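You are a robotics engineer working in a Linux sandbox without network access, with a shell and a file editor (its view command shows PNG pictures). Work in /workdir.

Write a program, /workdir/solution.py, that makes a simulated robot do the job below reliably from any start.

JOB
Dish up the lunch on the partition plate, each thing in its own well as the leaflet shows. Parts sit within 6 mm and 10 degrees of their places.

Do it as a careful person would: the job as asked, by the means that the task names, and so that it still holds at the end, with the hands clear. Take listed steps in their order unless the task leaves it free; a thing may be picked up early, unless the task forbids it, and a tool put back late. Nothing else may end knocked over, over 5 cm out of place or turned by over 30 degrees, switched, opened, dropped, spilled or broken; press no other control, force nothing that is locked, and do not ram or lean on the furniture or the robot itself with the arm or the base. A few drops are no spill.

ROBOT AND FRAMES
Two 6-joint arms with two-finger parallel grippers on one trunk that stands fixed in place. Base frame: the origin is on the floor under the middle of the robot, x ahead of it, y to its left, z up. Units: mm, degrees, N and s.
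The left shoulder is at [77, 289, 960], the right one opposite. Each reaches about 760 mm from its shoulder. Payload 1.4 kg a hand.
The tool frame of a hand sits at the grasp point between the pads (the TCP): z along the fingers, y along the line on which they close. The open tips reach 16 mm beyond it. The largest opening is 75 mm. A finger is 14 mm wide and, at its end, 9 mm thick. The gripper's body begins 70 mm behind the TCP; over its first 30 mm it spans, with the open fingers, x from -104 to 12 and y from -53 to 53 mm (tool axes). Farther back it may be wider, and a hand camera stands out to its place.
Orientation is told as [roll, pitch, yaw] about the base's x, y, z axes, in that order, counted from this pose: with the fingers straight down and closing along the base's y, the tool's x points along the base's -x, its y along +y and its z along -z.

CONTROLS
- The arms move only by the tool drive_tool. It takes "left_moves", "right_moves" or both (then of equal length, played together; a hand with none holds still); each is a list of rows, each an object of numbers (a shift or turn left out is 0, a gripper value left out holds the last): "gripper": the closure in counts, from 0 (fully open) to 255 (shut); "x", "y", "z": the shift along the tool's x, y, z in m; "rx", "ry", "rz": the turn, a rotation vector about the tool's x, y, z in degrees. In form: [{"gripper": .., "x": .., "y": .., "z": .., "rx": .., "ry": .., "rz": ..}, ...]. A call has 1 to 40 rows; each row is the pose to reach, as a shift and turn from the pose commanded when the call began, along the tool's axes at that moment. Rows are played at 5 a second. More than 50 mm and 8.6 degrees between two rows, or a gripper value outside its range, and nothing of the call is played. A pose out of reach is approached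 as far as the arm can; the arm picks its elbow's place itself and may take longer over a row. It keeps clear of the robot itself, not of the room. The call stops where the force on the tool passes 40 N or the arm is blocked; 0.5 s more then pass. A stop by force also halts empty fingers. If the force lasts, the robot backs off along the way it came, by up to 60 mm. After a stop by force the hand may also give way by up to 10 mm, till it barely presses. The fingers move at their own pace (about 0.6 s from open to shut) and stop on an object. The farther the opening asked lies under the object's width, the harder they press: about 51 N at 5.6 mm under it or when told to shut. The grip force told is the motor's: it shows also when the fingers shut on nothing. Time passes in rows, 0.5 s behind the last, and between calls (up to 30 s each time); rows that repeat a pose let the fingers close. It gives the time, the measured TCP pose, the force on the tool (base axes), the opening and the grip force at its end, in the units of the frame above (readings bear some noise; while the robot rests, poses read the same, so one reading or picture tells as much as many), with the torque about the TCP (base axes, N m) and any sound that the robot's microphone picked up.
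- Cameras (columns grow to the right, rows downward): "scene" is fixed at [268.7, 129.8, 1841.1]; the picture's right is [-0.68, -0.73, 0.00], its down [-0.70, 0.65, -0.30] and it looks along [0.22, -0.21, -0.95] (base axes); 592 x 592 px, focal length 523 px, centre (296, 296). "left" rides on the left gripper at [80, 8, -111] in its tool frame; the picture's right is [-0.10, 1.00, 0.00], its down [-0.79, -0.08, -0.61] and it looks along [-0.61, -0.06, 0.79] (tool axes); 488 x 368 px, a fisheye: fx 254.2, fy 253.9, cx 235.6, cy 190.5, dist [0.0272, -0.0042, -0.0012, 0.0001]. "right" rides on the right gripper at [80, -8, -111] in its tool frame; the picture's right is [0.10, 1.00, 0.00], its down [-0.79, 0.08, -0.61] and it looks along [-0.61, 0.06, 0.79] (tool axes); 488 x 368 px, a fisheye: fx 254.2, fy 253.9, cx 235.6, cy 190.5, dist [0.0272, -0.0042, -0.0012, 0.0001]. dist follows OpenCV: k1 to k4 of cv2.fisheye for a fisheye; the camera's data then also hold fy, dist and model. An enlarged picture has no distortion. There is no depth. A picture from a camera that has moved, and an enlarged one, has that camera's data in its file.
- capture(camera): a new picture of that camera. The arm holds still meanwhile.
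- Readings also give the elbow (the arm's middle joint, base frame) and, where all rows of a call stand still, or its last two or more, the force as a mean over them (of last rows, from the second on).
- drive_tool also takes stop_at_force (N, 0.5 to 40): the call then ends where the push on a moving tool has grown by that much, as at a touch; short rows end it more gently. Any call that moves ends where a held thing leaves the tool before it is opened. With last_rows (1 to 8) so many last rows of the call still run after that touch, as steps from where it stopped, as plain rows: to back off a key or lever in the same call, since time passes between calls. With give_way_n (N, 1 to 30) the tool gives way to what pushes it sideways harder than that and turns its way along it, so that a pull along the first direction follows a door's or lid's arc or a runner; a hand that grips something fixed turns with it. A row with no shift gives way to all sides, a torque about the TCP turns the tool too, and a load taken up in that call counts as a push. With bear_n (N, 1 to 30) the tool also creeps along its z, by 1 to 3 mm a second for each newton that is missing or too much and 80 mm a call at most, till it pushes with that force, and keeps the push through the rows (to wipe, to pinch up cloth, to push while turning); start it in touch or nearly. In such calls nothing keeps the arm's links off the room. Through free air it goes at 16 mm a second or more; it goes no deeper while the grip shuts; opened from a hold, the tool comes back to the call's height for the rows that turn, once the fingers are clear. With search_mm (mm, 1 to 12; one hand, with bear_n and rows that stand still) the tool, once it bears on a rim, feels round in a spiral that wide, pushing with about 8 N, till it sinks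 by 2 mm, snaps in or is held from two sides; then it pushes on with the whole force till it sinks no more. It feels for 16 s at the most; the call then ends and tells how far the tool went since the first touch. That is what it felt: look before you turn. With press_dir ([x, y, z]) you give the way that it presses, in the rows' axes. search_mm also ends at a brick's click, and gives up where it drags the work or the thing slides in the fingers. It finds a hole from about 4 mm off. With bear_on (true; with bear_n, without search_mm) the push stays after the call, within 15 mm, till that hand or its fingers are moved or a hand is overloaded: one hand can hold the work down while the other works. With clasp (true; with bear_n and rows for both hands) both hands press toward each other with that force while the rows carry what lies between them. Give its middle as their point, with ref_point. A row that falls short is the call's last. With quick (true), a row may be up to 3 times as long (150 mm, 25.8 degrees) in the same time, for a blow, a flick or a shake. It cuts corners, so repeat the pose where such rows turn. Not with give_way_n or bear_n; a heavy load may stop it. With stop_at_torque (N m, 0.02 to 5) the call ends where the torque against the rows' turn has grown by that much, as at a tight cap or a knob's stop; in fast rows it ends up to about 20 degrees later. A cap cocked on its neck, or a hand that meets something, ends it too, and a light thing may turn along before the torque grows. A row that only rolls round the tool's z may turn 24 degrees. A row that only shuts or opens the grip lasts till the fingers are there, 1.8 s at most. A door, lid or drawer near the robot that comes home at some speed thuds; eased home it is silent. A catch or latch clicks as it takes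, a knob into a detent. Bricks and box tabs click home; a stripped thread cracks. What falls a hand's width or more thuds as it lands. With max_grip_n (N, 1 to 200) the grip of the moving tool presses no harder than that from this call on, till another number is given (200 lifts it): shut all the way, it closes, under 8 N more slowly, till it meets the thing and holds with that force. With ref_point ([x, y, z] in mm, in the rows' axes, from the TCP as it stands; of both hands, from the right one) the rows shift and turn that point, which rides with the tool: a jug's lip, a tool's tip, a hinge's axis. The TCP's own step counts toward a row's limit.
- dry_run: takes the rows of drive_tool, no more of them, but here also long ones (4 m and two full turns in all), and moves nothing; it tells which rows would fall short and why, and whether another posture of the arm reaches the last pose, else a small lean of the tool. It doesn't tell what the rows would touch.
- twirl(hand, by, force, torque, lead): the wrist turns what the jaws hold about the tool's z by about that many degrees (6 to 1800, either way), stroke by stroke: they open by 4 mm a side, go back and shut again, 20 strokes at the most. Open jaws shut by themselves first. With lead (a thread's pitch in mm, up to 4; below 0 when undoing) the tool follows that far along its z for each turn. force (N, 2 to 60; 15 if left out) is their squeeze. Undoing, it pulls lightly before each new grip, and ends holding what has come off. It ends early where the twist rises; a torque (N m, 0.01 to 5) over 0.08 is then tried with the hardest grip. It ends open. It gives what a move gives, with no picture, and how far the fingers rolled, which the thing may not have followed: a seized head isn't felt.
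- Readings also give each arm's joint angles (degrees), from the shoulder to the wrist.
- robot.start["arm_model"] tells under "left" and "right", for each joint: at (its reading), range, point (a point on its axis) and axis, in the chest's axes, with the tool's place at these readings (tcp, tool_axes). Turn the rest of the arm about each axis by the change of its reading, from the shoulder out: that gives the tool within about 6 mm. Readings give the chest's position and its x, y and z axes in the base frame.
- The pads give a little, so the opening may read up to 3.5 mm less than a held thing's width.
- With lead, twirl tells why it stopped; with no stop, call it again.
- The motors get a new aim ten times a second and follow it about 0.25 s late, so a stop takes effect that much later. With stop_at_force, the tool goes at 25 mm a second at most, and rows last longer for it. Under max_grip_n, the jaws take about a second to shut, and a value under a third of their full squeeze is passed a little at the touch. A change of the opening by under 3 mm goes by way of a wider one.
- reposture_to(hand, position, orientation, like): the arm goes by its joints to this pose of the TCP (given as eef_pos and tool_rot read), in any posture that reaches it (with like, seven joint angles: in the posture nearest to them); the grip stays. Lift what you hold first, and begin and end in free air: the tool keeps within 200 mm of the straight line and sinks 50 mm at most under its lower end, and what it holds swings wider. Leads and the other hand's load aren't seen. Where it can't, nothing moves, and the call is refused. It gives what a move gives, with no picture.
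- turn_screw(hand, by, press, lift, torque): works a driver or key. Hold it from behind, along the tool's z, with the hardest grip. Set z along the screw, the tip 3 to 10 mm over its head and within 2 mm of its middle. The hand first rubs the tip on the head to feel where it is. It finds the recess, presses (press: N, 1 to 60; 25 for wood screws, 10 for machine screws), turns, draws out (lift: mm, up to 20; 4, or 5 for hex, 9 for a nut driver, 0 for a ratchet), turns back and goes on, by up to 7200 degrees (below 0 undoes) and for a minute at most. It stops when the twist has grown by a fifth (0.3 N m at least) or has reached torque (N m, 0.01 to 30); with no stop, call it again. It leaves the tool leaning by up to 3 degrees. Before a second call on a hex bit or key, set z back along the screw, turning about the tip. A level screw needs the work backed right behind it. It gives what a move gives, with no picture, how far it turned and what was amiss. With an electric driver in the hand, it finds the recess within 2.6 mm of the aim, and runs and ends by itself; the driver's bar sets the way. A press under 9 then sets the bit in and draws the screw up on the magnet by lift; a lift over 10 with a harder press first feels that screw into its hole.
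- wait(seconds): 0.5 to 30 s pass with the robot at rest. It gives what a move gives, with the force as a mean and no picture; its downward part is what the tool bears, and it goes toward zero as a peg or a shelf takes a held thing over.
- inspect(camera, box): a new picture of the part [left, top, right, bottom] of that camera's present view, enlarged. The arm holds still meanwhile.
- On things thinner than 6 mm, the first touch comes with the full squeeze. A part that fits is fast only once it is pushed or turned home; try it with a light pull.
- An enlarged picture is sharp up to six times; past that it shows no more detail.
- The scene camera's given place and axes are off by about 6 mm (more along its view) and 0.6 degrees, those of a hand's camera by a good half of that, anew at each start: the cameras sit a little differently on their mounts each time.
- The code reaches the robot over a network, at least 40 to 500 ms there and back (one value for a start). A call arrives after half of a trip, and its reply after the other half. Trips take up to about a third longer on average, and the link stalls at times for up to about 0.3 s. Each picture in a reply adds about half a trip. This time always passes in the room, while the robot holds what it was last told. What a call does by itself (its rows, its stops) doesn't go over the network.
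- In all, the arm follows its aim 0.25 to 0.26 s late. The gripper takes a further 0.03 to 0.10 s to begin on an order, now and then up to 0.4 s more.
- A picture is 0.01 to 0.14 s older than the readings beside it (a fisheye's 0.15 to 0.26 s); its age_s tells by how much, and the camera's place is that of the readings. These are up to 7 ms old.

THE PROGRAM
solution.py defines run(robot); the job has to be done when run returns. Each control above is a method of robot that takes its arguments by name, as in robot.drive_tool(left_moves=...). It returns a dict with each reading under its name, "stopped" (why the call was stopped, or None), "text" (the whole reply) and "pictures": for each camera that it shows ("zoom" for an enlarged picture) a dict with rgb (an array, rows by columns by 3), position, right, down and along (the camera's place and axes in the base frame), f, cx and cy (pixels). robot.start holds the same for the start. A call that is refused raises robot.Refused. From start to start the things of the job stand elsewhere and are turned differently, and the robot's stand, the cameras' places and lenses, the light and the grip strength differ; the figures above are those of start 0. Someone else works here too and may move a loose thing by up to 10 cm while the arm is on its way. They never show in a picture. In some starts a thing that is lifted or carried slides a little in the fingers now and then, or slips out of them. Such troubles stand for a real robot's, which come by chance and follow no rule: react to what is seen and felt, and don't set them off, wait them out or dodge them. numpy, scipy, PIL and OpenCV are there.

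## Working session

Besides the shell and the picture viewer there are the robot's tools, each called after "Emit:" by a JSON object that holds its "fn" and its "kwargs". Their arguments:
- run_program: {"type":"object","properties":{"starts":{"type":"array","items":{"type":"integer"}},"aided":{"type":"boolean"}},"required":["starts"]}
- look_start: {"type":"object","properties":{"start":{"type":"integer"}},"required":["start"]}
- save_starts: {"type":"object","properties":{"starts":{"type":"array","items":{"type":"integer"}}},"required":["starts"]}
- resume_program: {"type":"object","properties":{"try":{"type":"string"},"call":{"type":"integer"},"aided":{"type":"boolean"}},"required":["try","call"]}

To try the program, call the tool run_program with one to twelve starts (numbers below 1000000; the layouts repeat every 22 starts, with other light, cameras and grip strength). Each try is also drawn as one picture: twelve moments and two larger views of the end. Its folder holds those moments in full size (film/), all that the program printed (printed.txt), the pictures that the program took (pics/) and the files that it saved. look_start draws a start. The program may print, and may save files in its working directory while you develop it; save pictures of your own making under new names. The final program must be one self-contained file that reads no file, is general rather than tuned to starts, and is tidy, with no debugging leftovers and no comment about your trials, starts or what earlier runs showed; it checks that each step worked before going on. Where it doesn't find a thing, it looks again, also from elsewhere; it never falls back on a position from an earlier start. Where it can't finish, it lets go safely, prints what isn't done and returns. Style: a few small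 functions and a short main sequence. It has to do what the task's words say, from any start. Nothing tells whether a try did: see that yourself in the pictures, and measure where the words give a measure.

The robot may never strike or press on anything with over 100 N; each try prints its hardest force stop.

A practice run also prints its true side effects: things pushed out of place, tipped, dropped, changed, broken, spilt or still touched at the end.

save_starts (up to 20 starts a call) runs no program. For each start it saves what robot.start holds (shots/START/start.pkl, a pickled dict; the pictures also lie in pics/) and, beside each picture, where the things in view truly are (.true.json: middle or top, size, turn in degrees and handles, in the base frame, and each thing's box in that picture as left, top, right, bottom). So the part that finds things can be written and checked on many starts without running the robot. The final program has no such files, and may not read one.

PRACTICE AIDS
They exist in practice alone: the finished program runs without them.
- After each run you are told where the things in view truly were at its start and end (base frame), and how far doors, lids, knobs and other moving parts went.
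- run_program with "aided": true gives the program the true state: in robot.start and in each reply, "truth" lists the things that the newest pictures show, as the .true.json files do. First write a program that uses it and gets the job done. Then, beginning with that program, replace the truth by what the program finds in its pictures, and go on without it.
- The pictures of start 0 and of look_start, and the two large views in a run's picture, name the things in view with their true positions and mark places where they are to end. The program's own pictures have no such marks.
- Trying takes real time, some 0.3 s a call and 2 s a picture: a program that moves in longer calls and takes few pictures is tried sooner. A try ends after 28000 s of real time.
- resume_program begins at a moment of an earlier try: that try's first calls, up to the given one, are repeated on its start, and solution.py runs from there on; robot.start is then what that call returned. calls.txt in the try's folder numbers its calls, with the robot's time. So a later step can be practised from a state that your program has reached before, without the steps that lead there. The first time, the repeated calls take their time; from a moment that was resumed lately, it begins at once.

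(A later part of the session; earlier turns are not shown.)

View /workdir/tmp/m0.png

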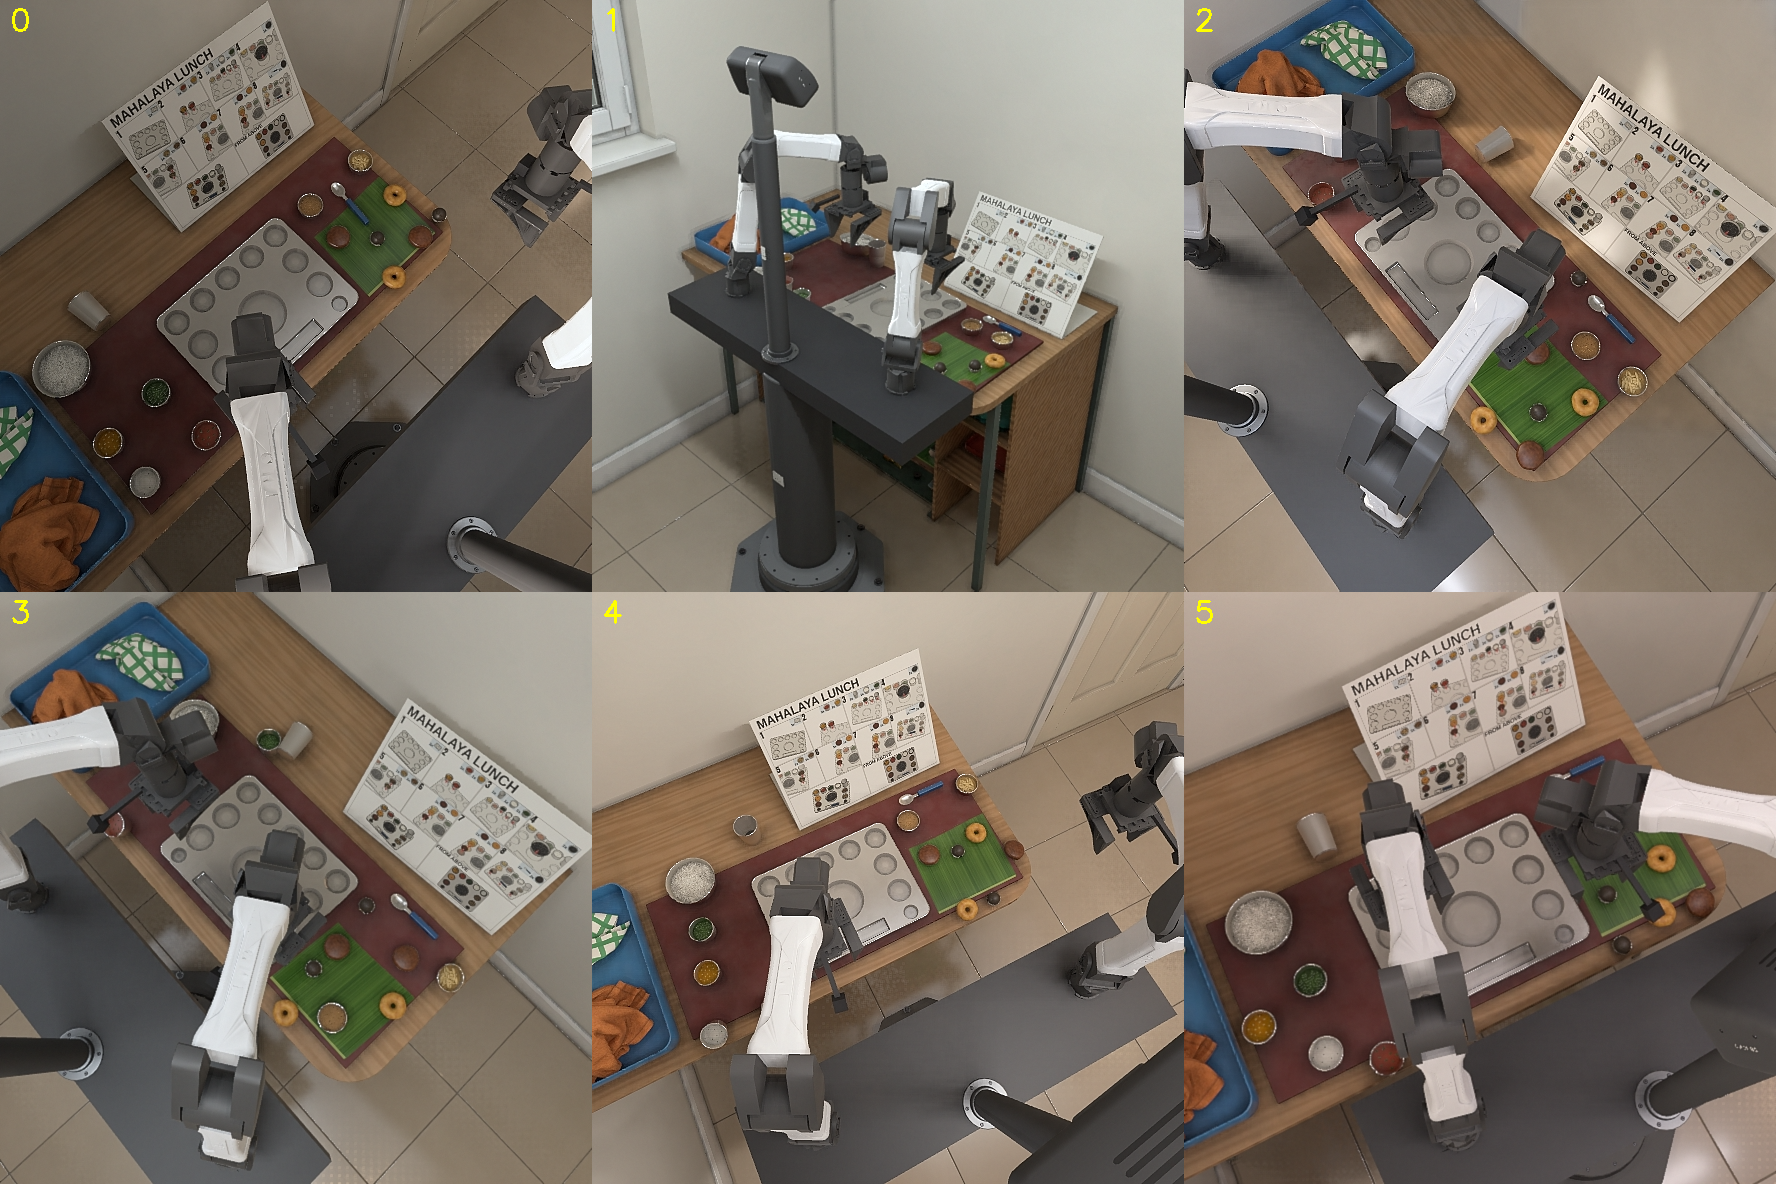

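View /workdir/tmp/m6.png

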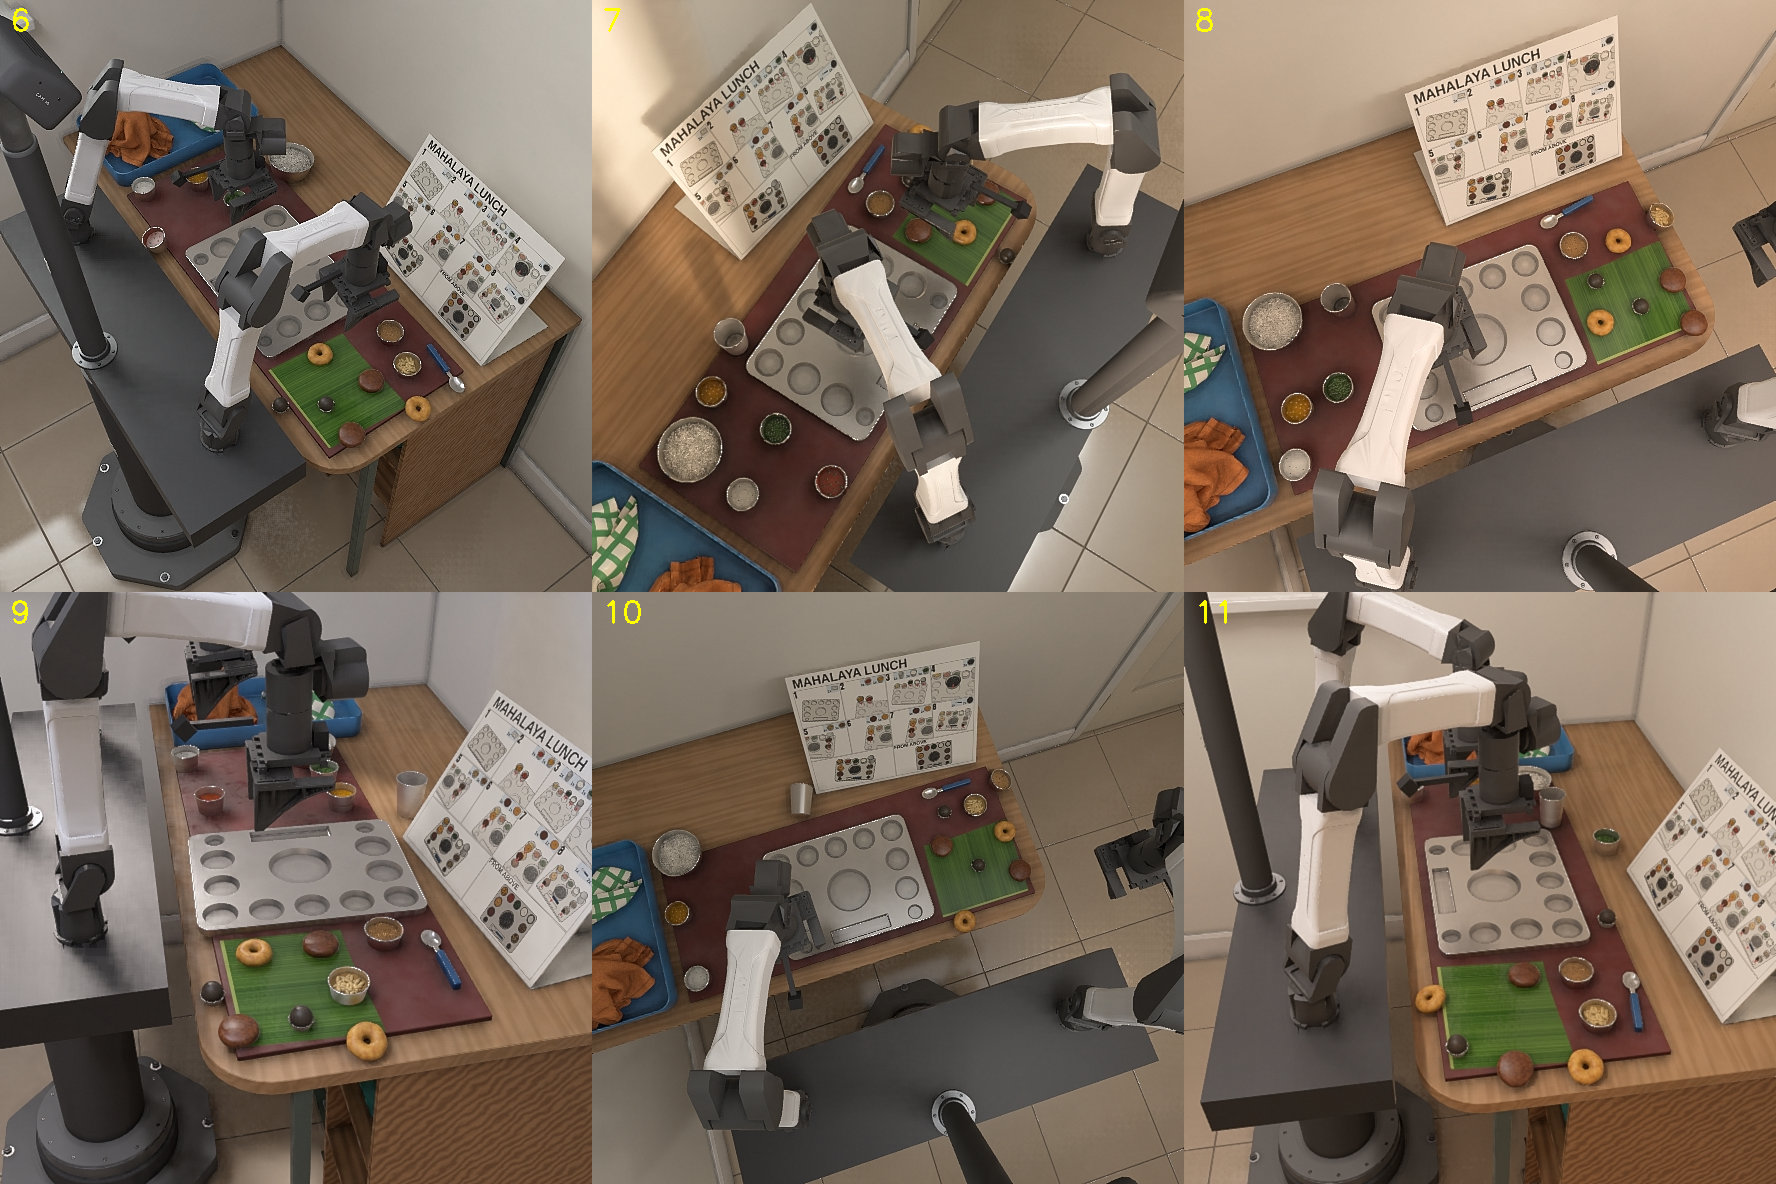

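View /workdir/tmp/m12.png

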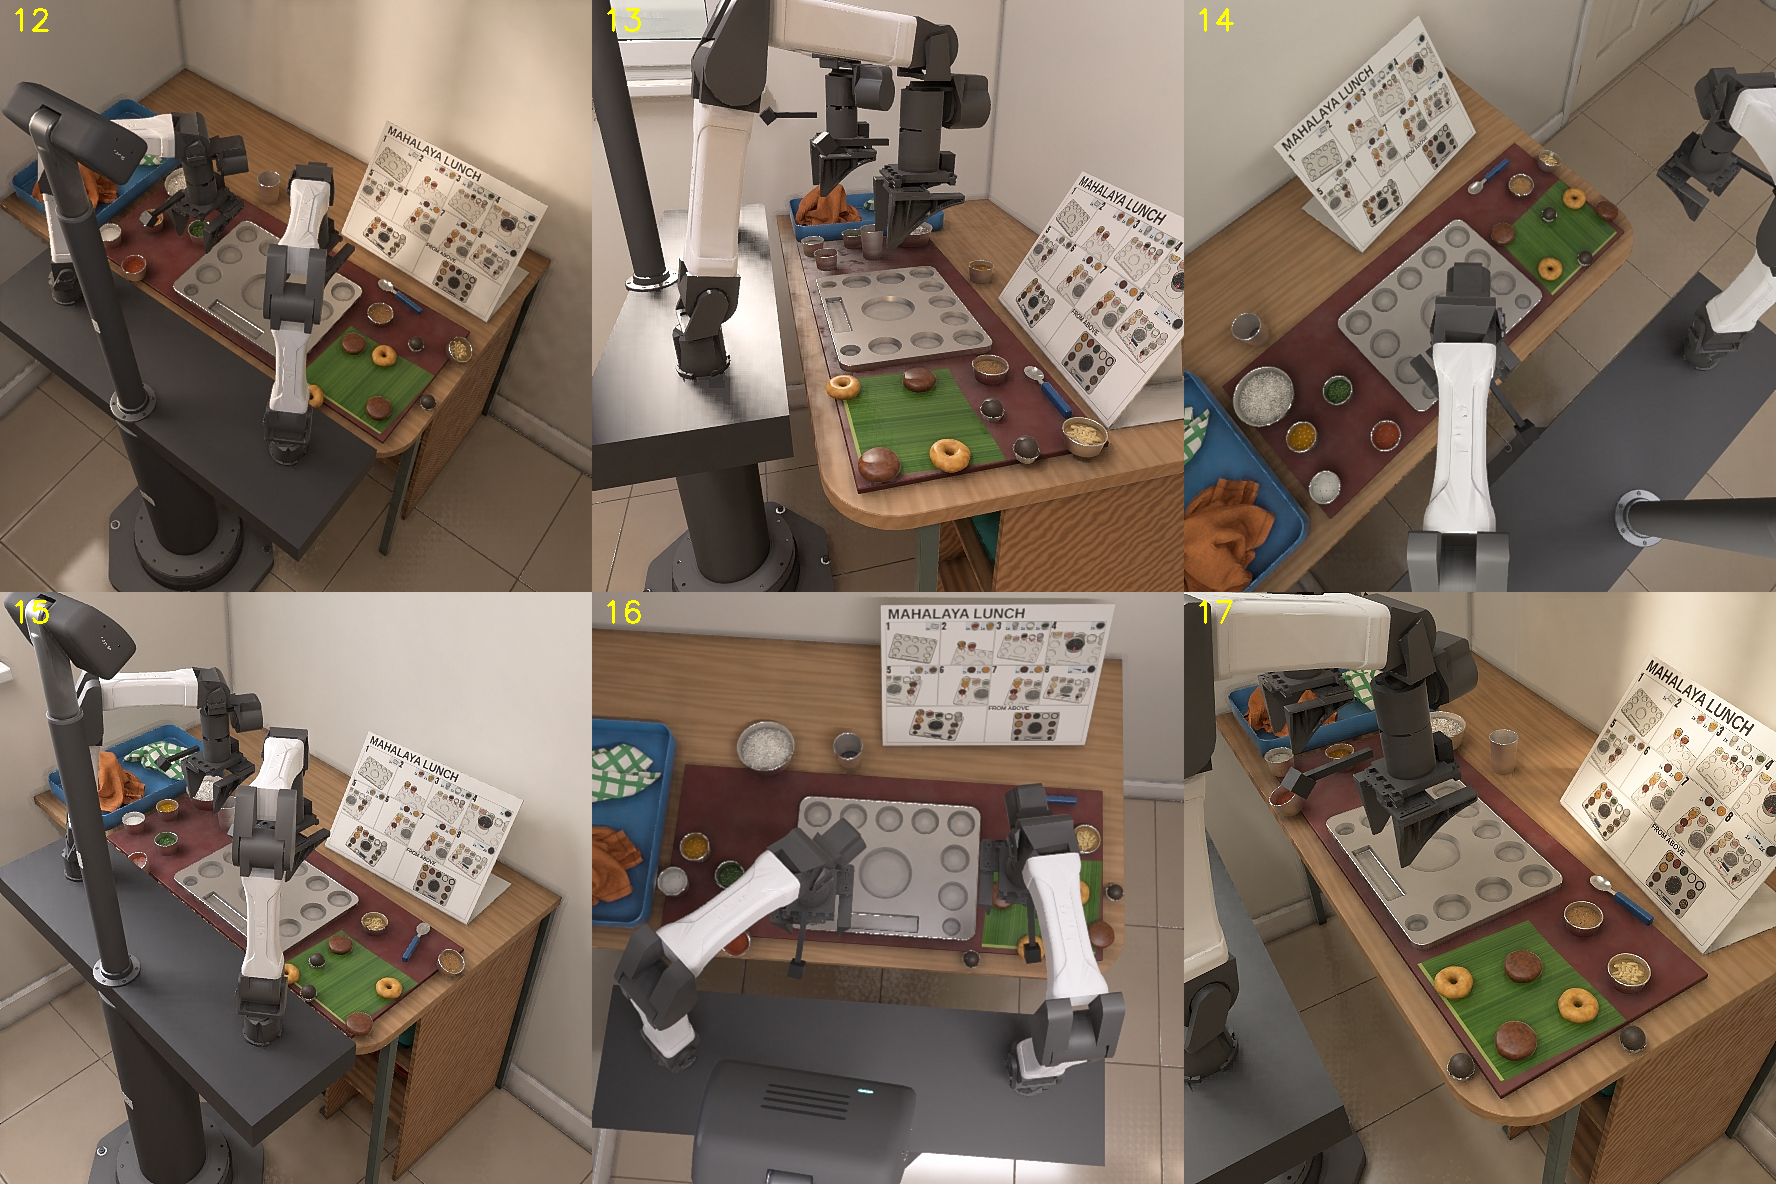

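```bash
cd /workdir; cat > tmp/truth.py <<'E'
import json
for s in range(20):
    T={}
    for c in ['scene','left','right']:
        for t in json.load(open(f'shots/{s}/pics/000_{c}.true.json'))['things']:
            T[(t['name'],tuple(t['centre']))]=t
    print('---',s,len(T))
    print('; '.join(f"{k[0][:8]} {int(t['centre'][0])},{int(t['centre'][1])},{int(t['foot_top_z'][0])}"+(f" y{t['yaw']:.0f}" if k[0][:3] in('par','blu','sma') else '')+(f" t{t['tilt']}" if t['tilt'] else '') for k,t in sorted(T.items())))
E
python3 tmp/truth.py
cat > solution.py <<'E'
from PIL import Image
def run(robot):
    print(robot.start.get('truth'))
    for i,b in enumerate([[280,0,540,170],[285,20,385,85],[345,20,445,85],[425,20,525,85],[285,65,385,125],[345,65,445,125],[425,65,525,125],[300,105,400,160],[390,105,490,160],[420,112,470,155]]):
        r=robot.inspect(camera='scene',box=b)
        p=r['pictures']['zoom']
        print({k:(v if k!='rgb' else v.shape) for k,v in p.items()})
    print(r['text'])
E
```

```text
--- 0 16
blue-han 586,-354,750 y173; cashew c 641,-443,750; curd cup 434,361,750; dal cup 540,367,750; greens c 551,239,750; jaggery  417,-409,750; jaggery  544,-275,750; partitio 543,-30,750 y-90; rasam cu 419,220,750; rice bow 719,346,750; sesame b 425,-483,740; sesame b 481,-334,750; small tu 784,233,731 y-43 t85; spice po 639,-279,750; vadai 392,-297,750; vadai 528,-444,750
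--- 1 16
blue-han 553,-233,750 y-90; cashew c 483,-284,750; curd cup 237,450,750; dal cup 352,459,750; greens c 244,259,750; jaggery  264,-335,750; jaggery  333,-163,750; partitio 395,43,750 y176; rasam cu 258,352,750; rice bow 591,380,736 t11; sesame b 274,-243,750; sesame b 345,-300,750; small tu 567,266,750 y-4; spice po 477,-185,750; vadai 240,-177,750; vadai 403,-321,750
--- 2 16
blue-han 605,-290,750 y-90; cashew c 542,-408,750; curd cup 408,388,750; dal cup 520,260,750; greens c 430,280,750; jaggery  299,-383,750; jaggery  441,-242,750; partitio 440,20,750 y-90; rasam cu 310,311,750; rice bow 655,371,735 t9; sesame b 363,-334,750; sesame b 613,-184,750; small tu 684,177,733 y84 t85; spice po 521,-298,750; vadai 273,-277,735 t19; vadai 447,-378,750
--- 3 16
blue-han 608,-235,750 y-90; cashew c 565,-369,734 t17; curd cup 442,343,750; dal cup 433,457,750; greens c 663,282,740; jaggery  443,-169,750; jaggery  531,-284,750; partitio 443,76,750 y-90; rasam cu 279,356,733 t25; rice bow 564,430,750; sesame b 376,-169,750; sesame b 550,-150,750; small tu 705,242,727 y-79 t85; spice po 335,-265,750; vadai 274,-194,737 t18; vadai 442,-332,750
--- 4 16
blue-han 655,-240,750 y-90; cashew c 618,-354,750; curd cup 325,446,733 t25; dal cup 451,413,750; greens c 551,391,750; jaggery  408,-375,739 t16; jaggery  490,-175,750; partitio 490,70,750 y-90; rasam cu 323,306,733 t23; rice bow 675,373,750; sesame b 319,-262,740; sesame b 465,-242,750; small tu 738,203,740 y74; spice po 591,-168,750; vadai 324,-190,734 t21; vadai 490,-310,750
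--- 5 16
blue-han 555,-190,750 y-90; cashew c 478,-269,750; curd cup 268,442,750; dal cup 358,525,750; greens c 394,418,750; jaggery  222,-266,737 t17; jaggery  396,-169,750; partitio 390,120,750 y-90; rasam cu 222,356,734 t21; rice bow 529,458,750; sesame b 216,-99,740; sesame b 309,-120,750; small tu 643,303,728 y-69 t85; spice po 488,-159,750; vadai 236,-190,750; vadai 326,-245,750
--- 6 16
blue-han 551,-386,750 y83; cashew c 485,-340,750; curd cup 272,419,750; dal cup 398,373,750; greens c 434,253,750; jaggery  297,-399,750; jaggery  405,-323,750; partitio 390,20,750 y-90; rasam cu 219,260,734 t19; rice bow 622,295,738 t7; sesame b 219,-262,740; sesame b 294,-317,750; small tu 653,77,722 y-87 t85; spice po 507,-255,750; vadai 355,-210,750; vadai 445,-427,736 t16
--- 7 16
blue-han 555,-240,750 y-90; cashew c 397,-351,750; curd cup 385,439,750; dal cup 542,319,750; greens c 401,313,750; jaggery  314,-323,750; jaggery  390,-175,750; partitio 390,70,750 y-90; rasam cu 264,338,750; rice bow 510,425,750; sesame b 210,-223,740; sesame b 465,-265,750; small tu 567,215,750 y178; spice po 485,-180,750; vadai 310,-220,750; vadai 502,-374,738 t18
--- 8 16
blue-han 565,-253,750 y-81; cashew c 479,-427,736 t16; curd cup 284,422,750; dal cup 380,390,750; greens c 388,306,750; jaggery  249,-387,750; jaggery  345,-390,750; partitio 390,20,750 y-90; rasam cu 238,279,750; rice bow 558,384,750; sesame b 319,-303,750; sesame b 401,-242,750; small tu 544,250,750 y163; spice po 485,-230,750; vadai 320,-215,750; vadai 464,-324,750
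--- 9 16
blue-han 558,-339,750 y-89; cashew c 407,-379,750; curd cup 251,334,750; dal cup 523,120,750; greens c 513,217,750; jaggery  247,-425,750; jaggery  392,-276,750; partitio 402,-88,750 y178; rasam cu 280,154,750; rice bow 505,326,750; sesame b 222,-344,740; sesame b 331,-424,750; small tu 649,89,740 y-171; spice po 487,-280,750; vadai 292,-277,750; vadai 407,-474,736 t18
--- 10 16
blue-han 655,-240,750 y-90; cashew c 585,-290,750; curd cup 380,458,750; dal cup 541,469,750; greens c 493,298,750; jaggery  398,-340,750; jaggery  514,-180,750; partitio 490,70,750 y-90; rasam cu 369,320,750; rice bow 684,437,750; sesame b 440,-248,750; sesame b 595,-214,750; small tu 730,119,728 y49 t85; spice po 630,-374,737 t18; vadai 321,-171,735 t19; vadai 502,-340,750
--- 11 16
blue-han 557,-256,750 y-101; cashew c 485,-290,750; curd cup 242,438,750; dal cup 400,432,750; greens c 635,184,740; jaggery  340,-363,734 t26; jaggery  390,-175,750; partitio 390,70,750 y-90; rasam cu 374,308,750; rice bow 510,425,750; sesame b 259,-313,750; sesame b 568,-58,750; small tu 540,292,750 y2; spice po 475,-191,750; vadai 228,-205,734 t24; vadai 445,-373,735 t18
--- 12 16
blue-han 564,-232,750 y-98; cashew c 514,-416,735 t26; curd cup 273,414,750; dal cup 370,367,750; greens c 416,251,750; jaggery  290,-360,750; jaggery  390,-225,750; partitio 390,20,750 y-90; rasam cu 239,297,750; rice bow 510,375,750; sesame b 368,-433,740; sesame b 471,-336,750; small tu 630,209,740 y106; spice po 485,-230,750; vadai 225,-233,737 t21; vadai 404,-297,750
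--- 13 16
blue-han 555,-340,750 y-90; cashew c 544,-458,750; curd cup 269,321,750; dal cup 622,93,740; greens c 375,349,750; jaggery  268,-434,750; jaggery  370,-269,750; partitio 390,-30,750 y-90; rasam cu 290,230,750; rice bow 525,341,750; sesame b 449,-373,750; sesame b 460,-459,750; small tu 408,266,750 y-6; spice po 485,-280,750; vadai 250,-261,750; vadai 361,-441,750
--- 14 16
blue-han 661,-338,750 y-89; cashew c 590,-467,733 t23; curd cup 374,363,750; dal cup 476,340,750; greens c 499,235,750; jaggery  405,-472,736 t19; jaggery  528,-254,750; partitio 491,-30,750 y-89; rasam cu 367,223,750; rice bow 588,345,750; sesame b 358,-339,750; sesame b 489,-363,750; small tu 717,285,740 y160; spice po 584,-368,750; vadai 395,-267,750; vadai 479,-438,750
--- 15 16
blue-han 518,-278,750 y-161; cashew c 484,-187,750; curd cup 304,471,750; dal cup 399,458,750; greens c 314,347,750; jaggery  262,-353,750; jaggery  390,-175,750; partitio 390,70,750 y-90; rasam cu 220,331,737 t20; rice bow 523,445,750; sesame b 242,-231,750; sesame b 316,-179,750; small tu 490,324,750 y-121; spice po 516,-372,736 t20; vadai 246,-161,750; vadai 373,-331,750
--- 16 16
blue-han 605,-340,750 y-90; cashew c 520,-419,750; curd cup 375,378,750; dal cup 448,345,750; greens c 395,269,750; jaggery  333,-452,750; jaggery  398,-262,750; partitio 440,-30,750 y-90; rasam cu 273,243,733 t23; rice bow 667,230,736 t8; sesame b 269,-207,740; sesame b 421,-482,740; small tu 668,61,740 y-178; spice po 479,-270,750; vadai 297,-320,750; vadai 413,-404,750
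--- 17 16
blue-han 675,-283,750 y-85; cashew c 578,-408,750; curd cup 352,366,750; dal cup 459,316,750; greens c 530,214,750; jaggery  390,-410,750; jaggery  467,-315,750; partitio 490,-30,750 y-90; rasam cu 321,238,733 t21; rice bow 673,296,750; sesame b 314,-403,740; sesame b 520,-485,740; small tu 739,147,740 y14; spice po 591,-293,750; vadai 370,-289,750; vadai 490,-410,750
--- 18 16
blue-han 605,-190,750 y-90; cashew c 503,-229,750; curd cup 422,436,750; dal cup 543,363,750; greens c 660,323,740; jaggery  301,-299,750; jaggery  440,-125,750; partitio 440,120,750 y-90; rasam cu 384,345,750; rice bow 560,475,750; sesame b 259,-102,740; sesame b 408,-236,750; small tu 684,212,725 y-92 t85; spice po 516,-122,750; vadai 332,-212,750; vadai 539,-318,736 t23
--- 19 16
blue-han 572,-373,750 y95; cashew c 458,-303,750; curd cup 221,380,734 t21; dal cup 326,425,750; greens c 393,287,750; jaggery  390,-225,750; jaggery  496,-416,736 t23; partitio 390,20,750 y-90; rasam cu 290,280,750; rice bow 508,366,750; sesame b 307,-210,750; sesame b 411,-437,740; small tu 659,220,724 y102 t86; spice po 485,-230,750; vadai 246,-235,750; vadai 258,-303,750
```

Emit:
{"fn": "run_program", "kwargs": {"starts": [16], "aided": true}}

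```text
start 16: the program ran to its end; ended at 4 s after 10 calls; force stops 0; side effects: none; picture: runs/003_start16/film.png
truly, at the start (base frame, mm): partition plate middle [440.0, -30.0, 757.0], turned -90.0 degrees; dal cup middle [448.0, 345.0, 769.0], turned -79.0 degrees; rasam cup middle [273.0, 243.0, 766.0], turned -115.0 degrees; greens cup middle [395.0, 269.0, 769.0], turned -5.0 degrees; curd cup middle [375.0, 378.0, 769.0], turned -90.0 degrees; small tumbler middle [668.0, 61.0, 777.0], turned -178.0 degrees; rice bowl middle [667.0, 230.0, 767.0], turned -66.0 degrees; spice powder cup middle [479.0, -270.0, 763.0], turned -80.0 degrees; cashew cup middle [520.0, -419.0, 763.0], turned 159.0 degrees; vadai middle [297.0, -320.0, 759.0], turned -168.0 degrees; jaggery cake middle [333.0, -452.0, 758.0], turned 76.0 degrees; sesame ball middle [269.0, -207.0, 756.0], turned -176.0 degrees; vadai middle [413.0, -404.0, 759.0], turned -85.0 degrees; jaggery cake middle [398.0, -262.0, 758.0], turned 113.0 degrees; sesame ball middle [421.0, -482.0, 756.0], turned -19.0 degrees; blue-handled spoon middle [605.0, -340.0, 757.0], turned -90.0 degrees
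truly, at the end (base frame, mm): partition plate middle [440.0, -30.0, 757.0], turned -90.0 degrees; dal cup middle [448.0, 345.0, 769.0], turned -79.0 degrees; rasam cup middle [273.0, 243.0, 766.0], turned -115.0 degrees; greens cup middle [395.0, 269.0, 769.0], turned -5.0 degrees; curd cup middle [375.0, 378.0, 769.0], turned -90.0 degrees; small tumbler middle [668.0, 61.0, 777.0], turned -178.0 degrees; rice bowl middle [667.0, 230.0, 767.0], turned -66.0 degrees; spice powder cup middle [479.0, -270.0, 763.0], turned -80.0 degrees; cashew cup middle [520.0, -419.0, 763.0], turned 159.0 degrees; vadai middle [297.0, -320.0, 759.0], turned -168.0 degrees; jaggery cake middle [333.0, -452.0, 758.0], turned 76.0 degrees; sesame ball middle [269.0, -207.0, 756.0], turned -176.0 degrees; vadai middle [413.0, -404.0, 759.0], turned -85.0 degrees; jaggery cake middle [398.0, -262.0, 758.0], turned 113.0 degrees; sesame ball middle [421.0, -482.0, 756.0], turned -19.0 degrees; blue-handled spoon middle [605.0, -340.0, 757.0], turned -90.0 degrees
3]), 'along': array([ 0.2475,  0.0191, -0.9687]), 'f': 1686.4, 'cx': 36.4, 'cy': 674.0, 'age_s': 0.111, 'rgb': (592, 592, 3)}
{'position': array([  37.2,  -72.4, 2158.3]), 'right': array([ 0.0769, -0.997 ,  0.    ]), 'down': array([-0.9658, -0.0745, -0.2483]), 'along': array([ 0.2475,  0.0191, -0.9687]), 'f': 4384.5, 'cx': 65.1, 'cy': 1737.5, 'age_s': 0.134, 'rgb': (592, 592, 3)}
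{'position': array([  37.2,  -72.4, 2158.3]), 'right': array([ 0.0769, -0.997 ,  0.    ]), 'down': array([-0.9658, -0.0745, -0.2483]), 'along': array([ 0.2475,  0.0191, -0.9687]), 'f': 4384.5, 'cx': -290.1, 'cy': 1737.5, 'age_s': 0.111, 'rgb': (592, 592, 3)}
{'position': array([  37.2,  -72.4, 2158.3]), 'right': array([ 0.0769, -0.997 ,  0.    ]), 'down': array([-0.9658, -0.0745, -0.2483]), 'along': array([ 0.2475,  0.0191, -0.9687]), 'f': 4384.5, 'cx': -763.7, 'cy': 1737.5, 'age_s': 0.115, 'rgb': (592, 592, 3)}
{'position': array([  37.2,  -72.4, 2158.3]), 'right': array([ 0.0769, -0.997 ,  0.    ]), 'down': array([-0.9658, -0.0745, -0.2483]), 'along': array([ 0.2475,  0.0191, -0.9687]), 'f': 4384.5, 'cx': 65.1, 'cy': 1485.9, 'age_s': 0.115, 'rgb': (592, 592, 3)}
{'position': array([  37.2,  -72.4, 2158.3]), 'right': array([ 0.0769, -0.997 ,  0.    ]), 'down': array([-0.9658, -0.0745, -0.2483]), 'along': array([ 0.2475,  0.0191, -0.9687]), 'f': 4384.5, 'cx': -290.1, 'cy': 1485.9, 'age_s': 0.139, 'rgb': (592, 592, 3)}
{'position': array([  37.2,  -72.4, 2158.3]), 'right': array([ 0.0769, -0.997 ,  0.    ]), 'down': array([-0.9658, -0.0745, -0.2483]), 'along': array([ 0.2475,  0.0191, -0.9687]), 'f': 4384.5, 'cx': -763.7, 'cy': 1485.9, 'age_s': 0.126, 'rgb': (592, 592, 3)}
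{'position': array([  37.2,  -72.4, 2158.3]), 'right': array([ 0.0769, -0.997 ,  0.    ]), 'down': array([-0.9658, -0.0745, -0.2483]), 'along': array([ 0.2475,  0.0191, -0.9687]), 'f': 4384.5, 'cx': -23.7, 'cy': 1263.9, 'age_s': 0.136, 'rgb': (592, 592, 3)}
{'position': array([  37.2,  -72.4, 2158.3]), 'right': array([ 0.0769, -0.997 ,  0.    ]), 'down': array([-0.9658, -0.0745, -0.2483]), 'along': array([ 0.2475,  0.0191, -0.9687]), 'f': 4384.5, 'cx': -556.5, 'cy': 1263.9, 'age_s': 0.117, 'rgb': (592, 592, 3)}
{'position': array([  37.2,  -72.4, 2158.3]), 'right': array([ 0.0769, -0.997 ,  0.    ]), 'down': array([-0.9658, -0.0745, -0.2483]), 'along': array([ 0.2475,  0.0191, -0.9687]), 'f': 8769.0, 'cx': -1468.2, 'cy': 2220.0, 'age_s': 0.117, 'rgb': (592, 592, 3)}
11.84 times; it has an f, cx and cy of its own
```

```bash
cd /workdir; ls -R runs/003_start16; head -c 3000 runs/003_start16/printed.txt; cat runs/003_start16/calls.txt
```

```text
runs/003_start16:
calls.txt
film
film.png
pics
printed.txt
solution.py

runs/003_start16/film:
00_0s.png
01_0s.png
02_0s.png
03_0s.png
04_0s.png
05_0s.png
06_4s.png
07_4s.png
08_4s.png
09_4s.png
10_4s.png
11_4s.png

runs/003_start16/pics:
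000_left.json
000_left.png
000_right.json
000_right.png
000_scene.json
000_scene.png
001_zoom.json
001_zoom.png
002_zoom.json
002_zoom.png
003_zoom.json
003_zoom.png
004_zoom.json
004_zoom.png
005_zoom.json
005_zoom.png
006_zoom.json
006_zoom.png
007_zoom.json
007_zoom.png
008_zoom.json
008_zoom.png
009_zoom.json
009_zoom.png
010_zoom.json
010_zoom.png
[{'name': 'partition plate', 'centre': [440.0, -30.0, 757.0], 'size': [360.0, 270.0, 14.0], 'yaw': -90.0, 'tilt': 0, 'foot_top_z': [750.0, 764.0]}, {'name': 'dal cup', 'centre': [448.0, 345.0, 769.0], 'size': [57.0, 56.0, 38.0], 'yaw': -79.0, 'tilt': 0, 'foot_top_z': [750.0, 788.0]}, {'name': 'rasam cup', 'centre': [273.0, 243.0, 766.0], 'size': [57.0, 56.0, 38.0], 'yaw': -115.0, 'tilt': 23, 'foot_top_z': [733.0, 798.0]}, {'name': 'greens cup', 'centre': [395.0, 269.0, 769.0], 'size': [57.0, 56.0, 38.0], 'yaw': -5.0, 'tilt': 0, 'foot_top_z': [750.0, 788.0]}, {'name': 'curd cup', 'centre': [375.0, 378.0, 769.0], 'size': [57.0, 56.0, 38.0], 'yaw': -90.0, 'tilt': 0, 'foot_top_z': [750.0, 788.0]}, {'name': 'small tumbler', 'centre': [668.0, 61.0, 777.0], 'size': [58.0, 57.0, 75.0], 'yaw': -178.0, 'tilt': 0, 'foot_top_z': [740.0, 815.0]}, {'name': 'rice bowl', 'centre': [667.0, 230.0, 767.0], 'size': [116.0, 113.0, 42.0], 'yaw': -66.0, 'tilt': 8, 'foot_top_z': [736.0, 798.0]}, {'name': 'spice powder cup', 'centre': [479.0, -270.0, 763.0], 'size': [58.0, 57.0, 26.0], 'yaw': -80.0, 'tilt': 0, 'foot_top_z': [750.0, 776.0]}, {'name': 'cashew cup', 'centre': [520.0, -419.0, 763.0], 'size': [58.0, 57.0, 26.0], 'yaw': 159.0, 'tilt': 0, 'foot_top_z': [750.0, 776.0]}, {'name': 'vadai', 'centre': [297.0, -320.0, 759.0], 'size': [54.0, 51.0, 19.0], 'yaw': -168.0, 'tilt': 0, 'foot_top_z': [750.0, 769.0]}, {'name': 'jaggery cake', 'centre':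 [333.0, -452.0, 758.0], 'size': [54.0, 54.0, 16.0], 'yaw': 76.0, 'tilt': 0, 'foot_top_z': [750.0, 766.0]}, {'name': 'sesame ball', 'centre': [269.0, -207.0, 756.0], 'size': [34.0, 34.0, 32.0], 'yaw': -176.0, 'tilt': 0, 'foot_top_z': [740.0, 772.0]}, {'name': 'vadai', 'centre': [413.0, -404.0, 759.0], 'size': [54.0, 51.0, 19.0], 'yaw': -85.0, 'tilt': 0, 'foot_top_z': [750.0, 769.0]}, {'name': 'jaggery cake', 'centre': [398.0, -262.0, 758.0], 'size': [54.0, 54.0, 16.0], 'yaw': 113.0, 'tilt': 0, 'foot_top_z': [750.0, 766.0]}, {'name': 'sesame ball', 'centre': [421.0, -482.0, 756.0], 'size': [34.0, 34.0, 32.0], 'yaw': -19.0, 'tilt': 0, 'foot_top_z': [740.0, 772.0]}, {'name': 'blue-handled spoon', 'centre': [605.0, -340.0, 757.0], 'size': [128.0, 28.0, 15.0], 'yaw': -90.0, 'tilt': 0, 'foot_top_z': [750.0, 765.0]}]
{'position': array([  37.2,  -72.4, 2158.3]), 'right': array([ 0.0769, -0.997 ,  0.    ]), 'down': array([-0.9658, -0.0745, -0.2483]), 'along': array([ 0.2475,  0.0191, -0.9687]), 'f': 1686.4, 'cx': 36.4, 'cy': 674.0, 'age_s': 0.111, 'rgb': (592, 592, 3)}
{'position': array([  37.2,  -72.4, 2158.3]), 'right': array([ 0.0769, -0.997 ,  0.    ]), 'down': array([-0.9658, -0.0745, -0.2483]), 'along': array([ 0.2475,  0.0191, -0.9687]), 'f': 4384.5, 'cx': 65.1, 'cy': 1737.5, 'age_s': 0.134, 'rgb': (592, 592, 3)}
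{'position': array([  37.2,  -72.4, 2158.3]), 'right': array([ 0.0769, -0.997 ,  0.    ]), 'down': array([-0.9658, -0.0745, -0.2483]), 'along': array([ 0.2475,  0.0191, -0.9687]), 'f': 4384.5, 'cx': -290.1, 'cy': 1737.51 0.2 s inspect
2 0.6 s inspect
3 1.0 s inspect
4 1.4 s inspect
5 1.8 s inspect
6 2.2 s inspect
7 2.6 s inspect
8 3.0 s inspect
9 3.4 s inspect
10 3.8 s inspect
```

View /workdir/runs/003_start16/film.png

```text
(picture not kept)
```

```bash
cd /workdir; python3 -c "
from PIL import Image
import numpy as np
d='runs/003_start16/pics/'
L=lambda i:np.array(Image.open(d+'%03d_zoom.png'%i).convert('RGB'))
print([L(i).shape for i in range(1,11)])
Image.fromarray(np.vstack([np.hstack([L(2),L(3),L(4)]),np.hstack([L(5),L(6),L(7)])])).save('tmp/a.png')
Image.fromarray(np.hstack([L(1),L(8),L(9)])).save('tmp/b.png')
"
```

```text
[(592, 592, 3), (592, 592, 3), (592, 592, 3), (592, 592, 3), (592, 592, 3), (592, 592, 3), (592, 592, 3), (592, 592, 3), (592, 592, 3), (592, 592, 3)]
```

View /workdir/tmp/a.png

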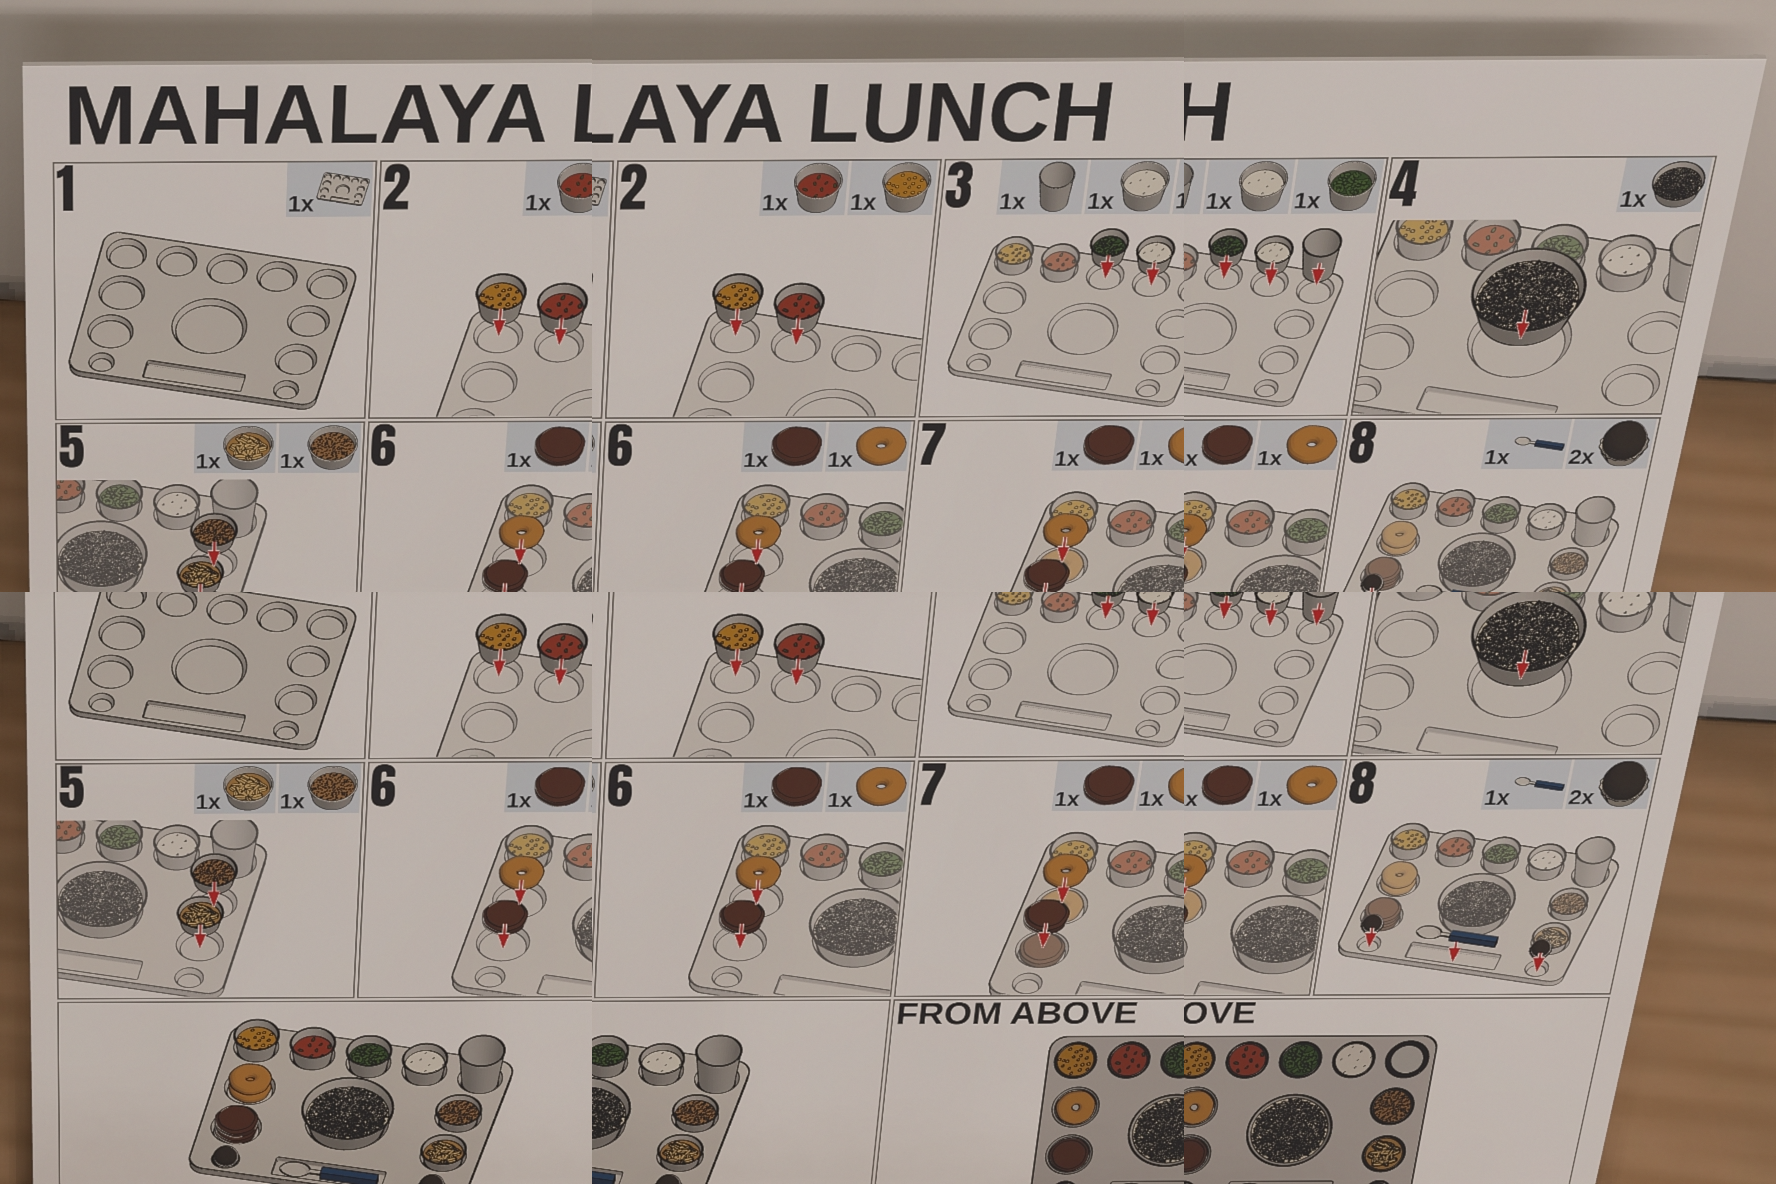

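View /workdir/tmp/b.png

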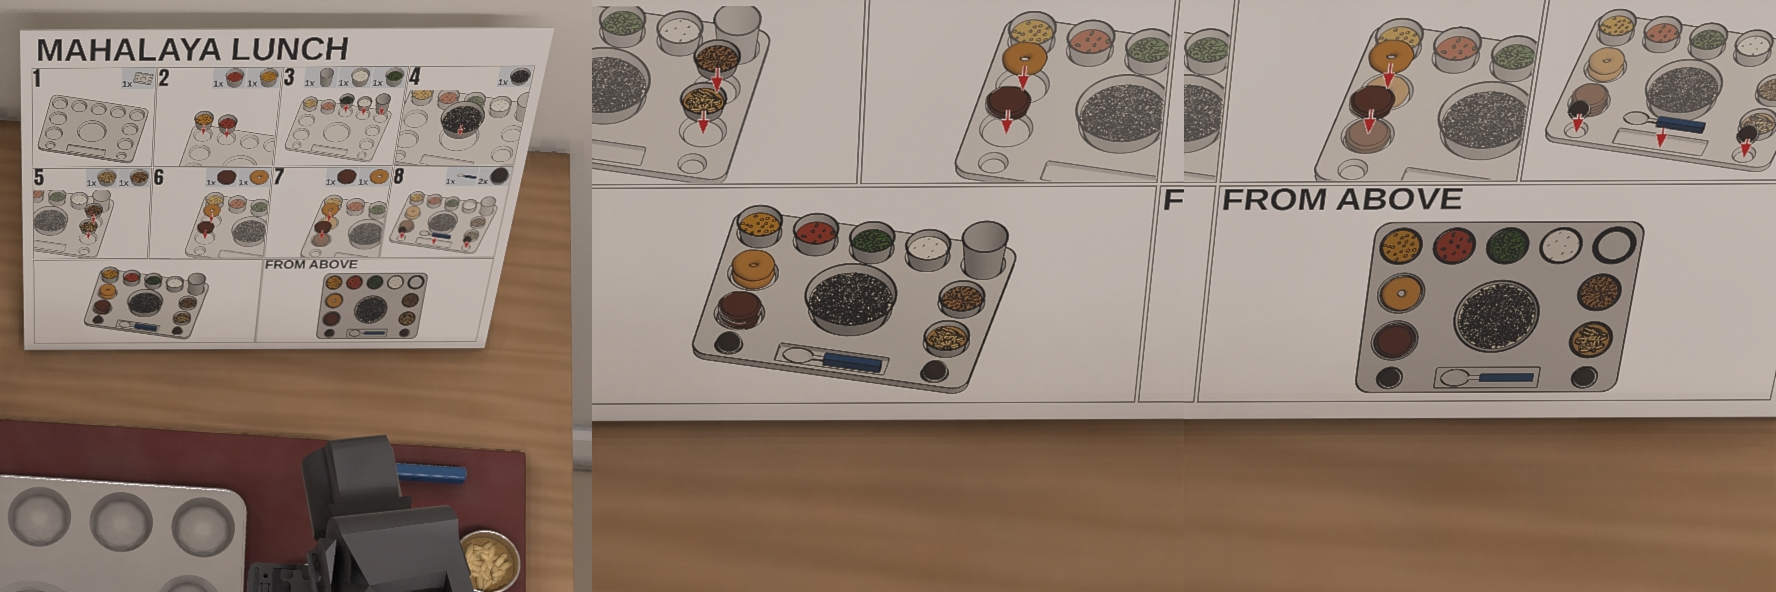

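```bash
cd /workdir
cat > solution.py <<'E'
import time, numpy as np
def run(robot):
    t=time.time()
    rows=[dict(x=0.0,y=0.04*i,z=0.0) for i in range(1,9)]
    r=robot.drive_tool(left_moves=rows,right_moves=[dict(y=-0.04*i) for i in range(1,9)])
    print(time.time()-t, r.keys(), r['pictures'].keys()); print(r['text'])
    t=time.time()
    r=robot.capture(camera='scene')
    print(time.time()-t, r.keys(), r['pictures'].keys()); print(r['text'])
    t=time.time()
    r=robot.dry_run(left_moves=[dict(x=-0.5,z=0.1)])
    print(time.time()-t, r.keys()); print(r['text'])
    t=time.time()
    r=robot.wait(seconds=0.5)
    print(time.time()-t, r.keys()); print(r['text'])
    t=time.time()
    r=robot.reposture_to(hand='left',position=[350,350,950],orientation=[0,0,0])
    print(time.time()-t, r.keys()); print(r['text'])
    t=time.time()
    r=robot.inspect(camera='left',box=[150,100,350,300])
    print(time.time()-t, r.keys()); print(r['text']);print({k:(v if k!='rgb' else v.shape) for k,v in r['pictures']['zoom'].items()})
    r=robot.inspect(camera='scene',box=[210,200,400,390])
    r=robot.inspect(camera='scene',box=[210,200,310,300])
    r=robot.inspect(camera='scene',box=[300,260,400,360])
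    r=robot.inspect(camera='scene',box=[380,190,530,340])
    print([m for m in dir(robot) if not m.startswith('_')])
E
```

```text
(no output)
```

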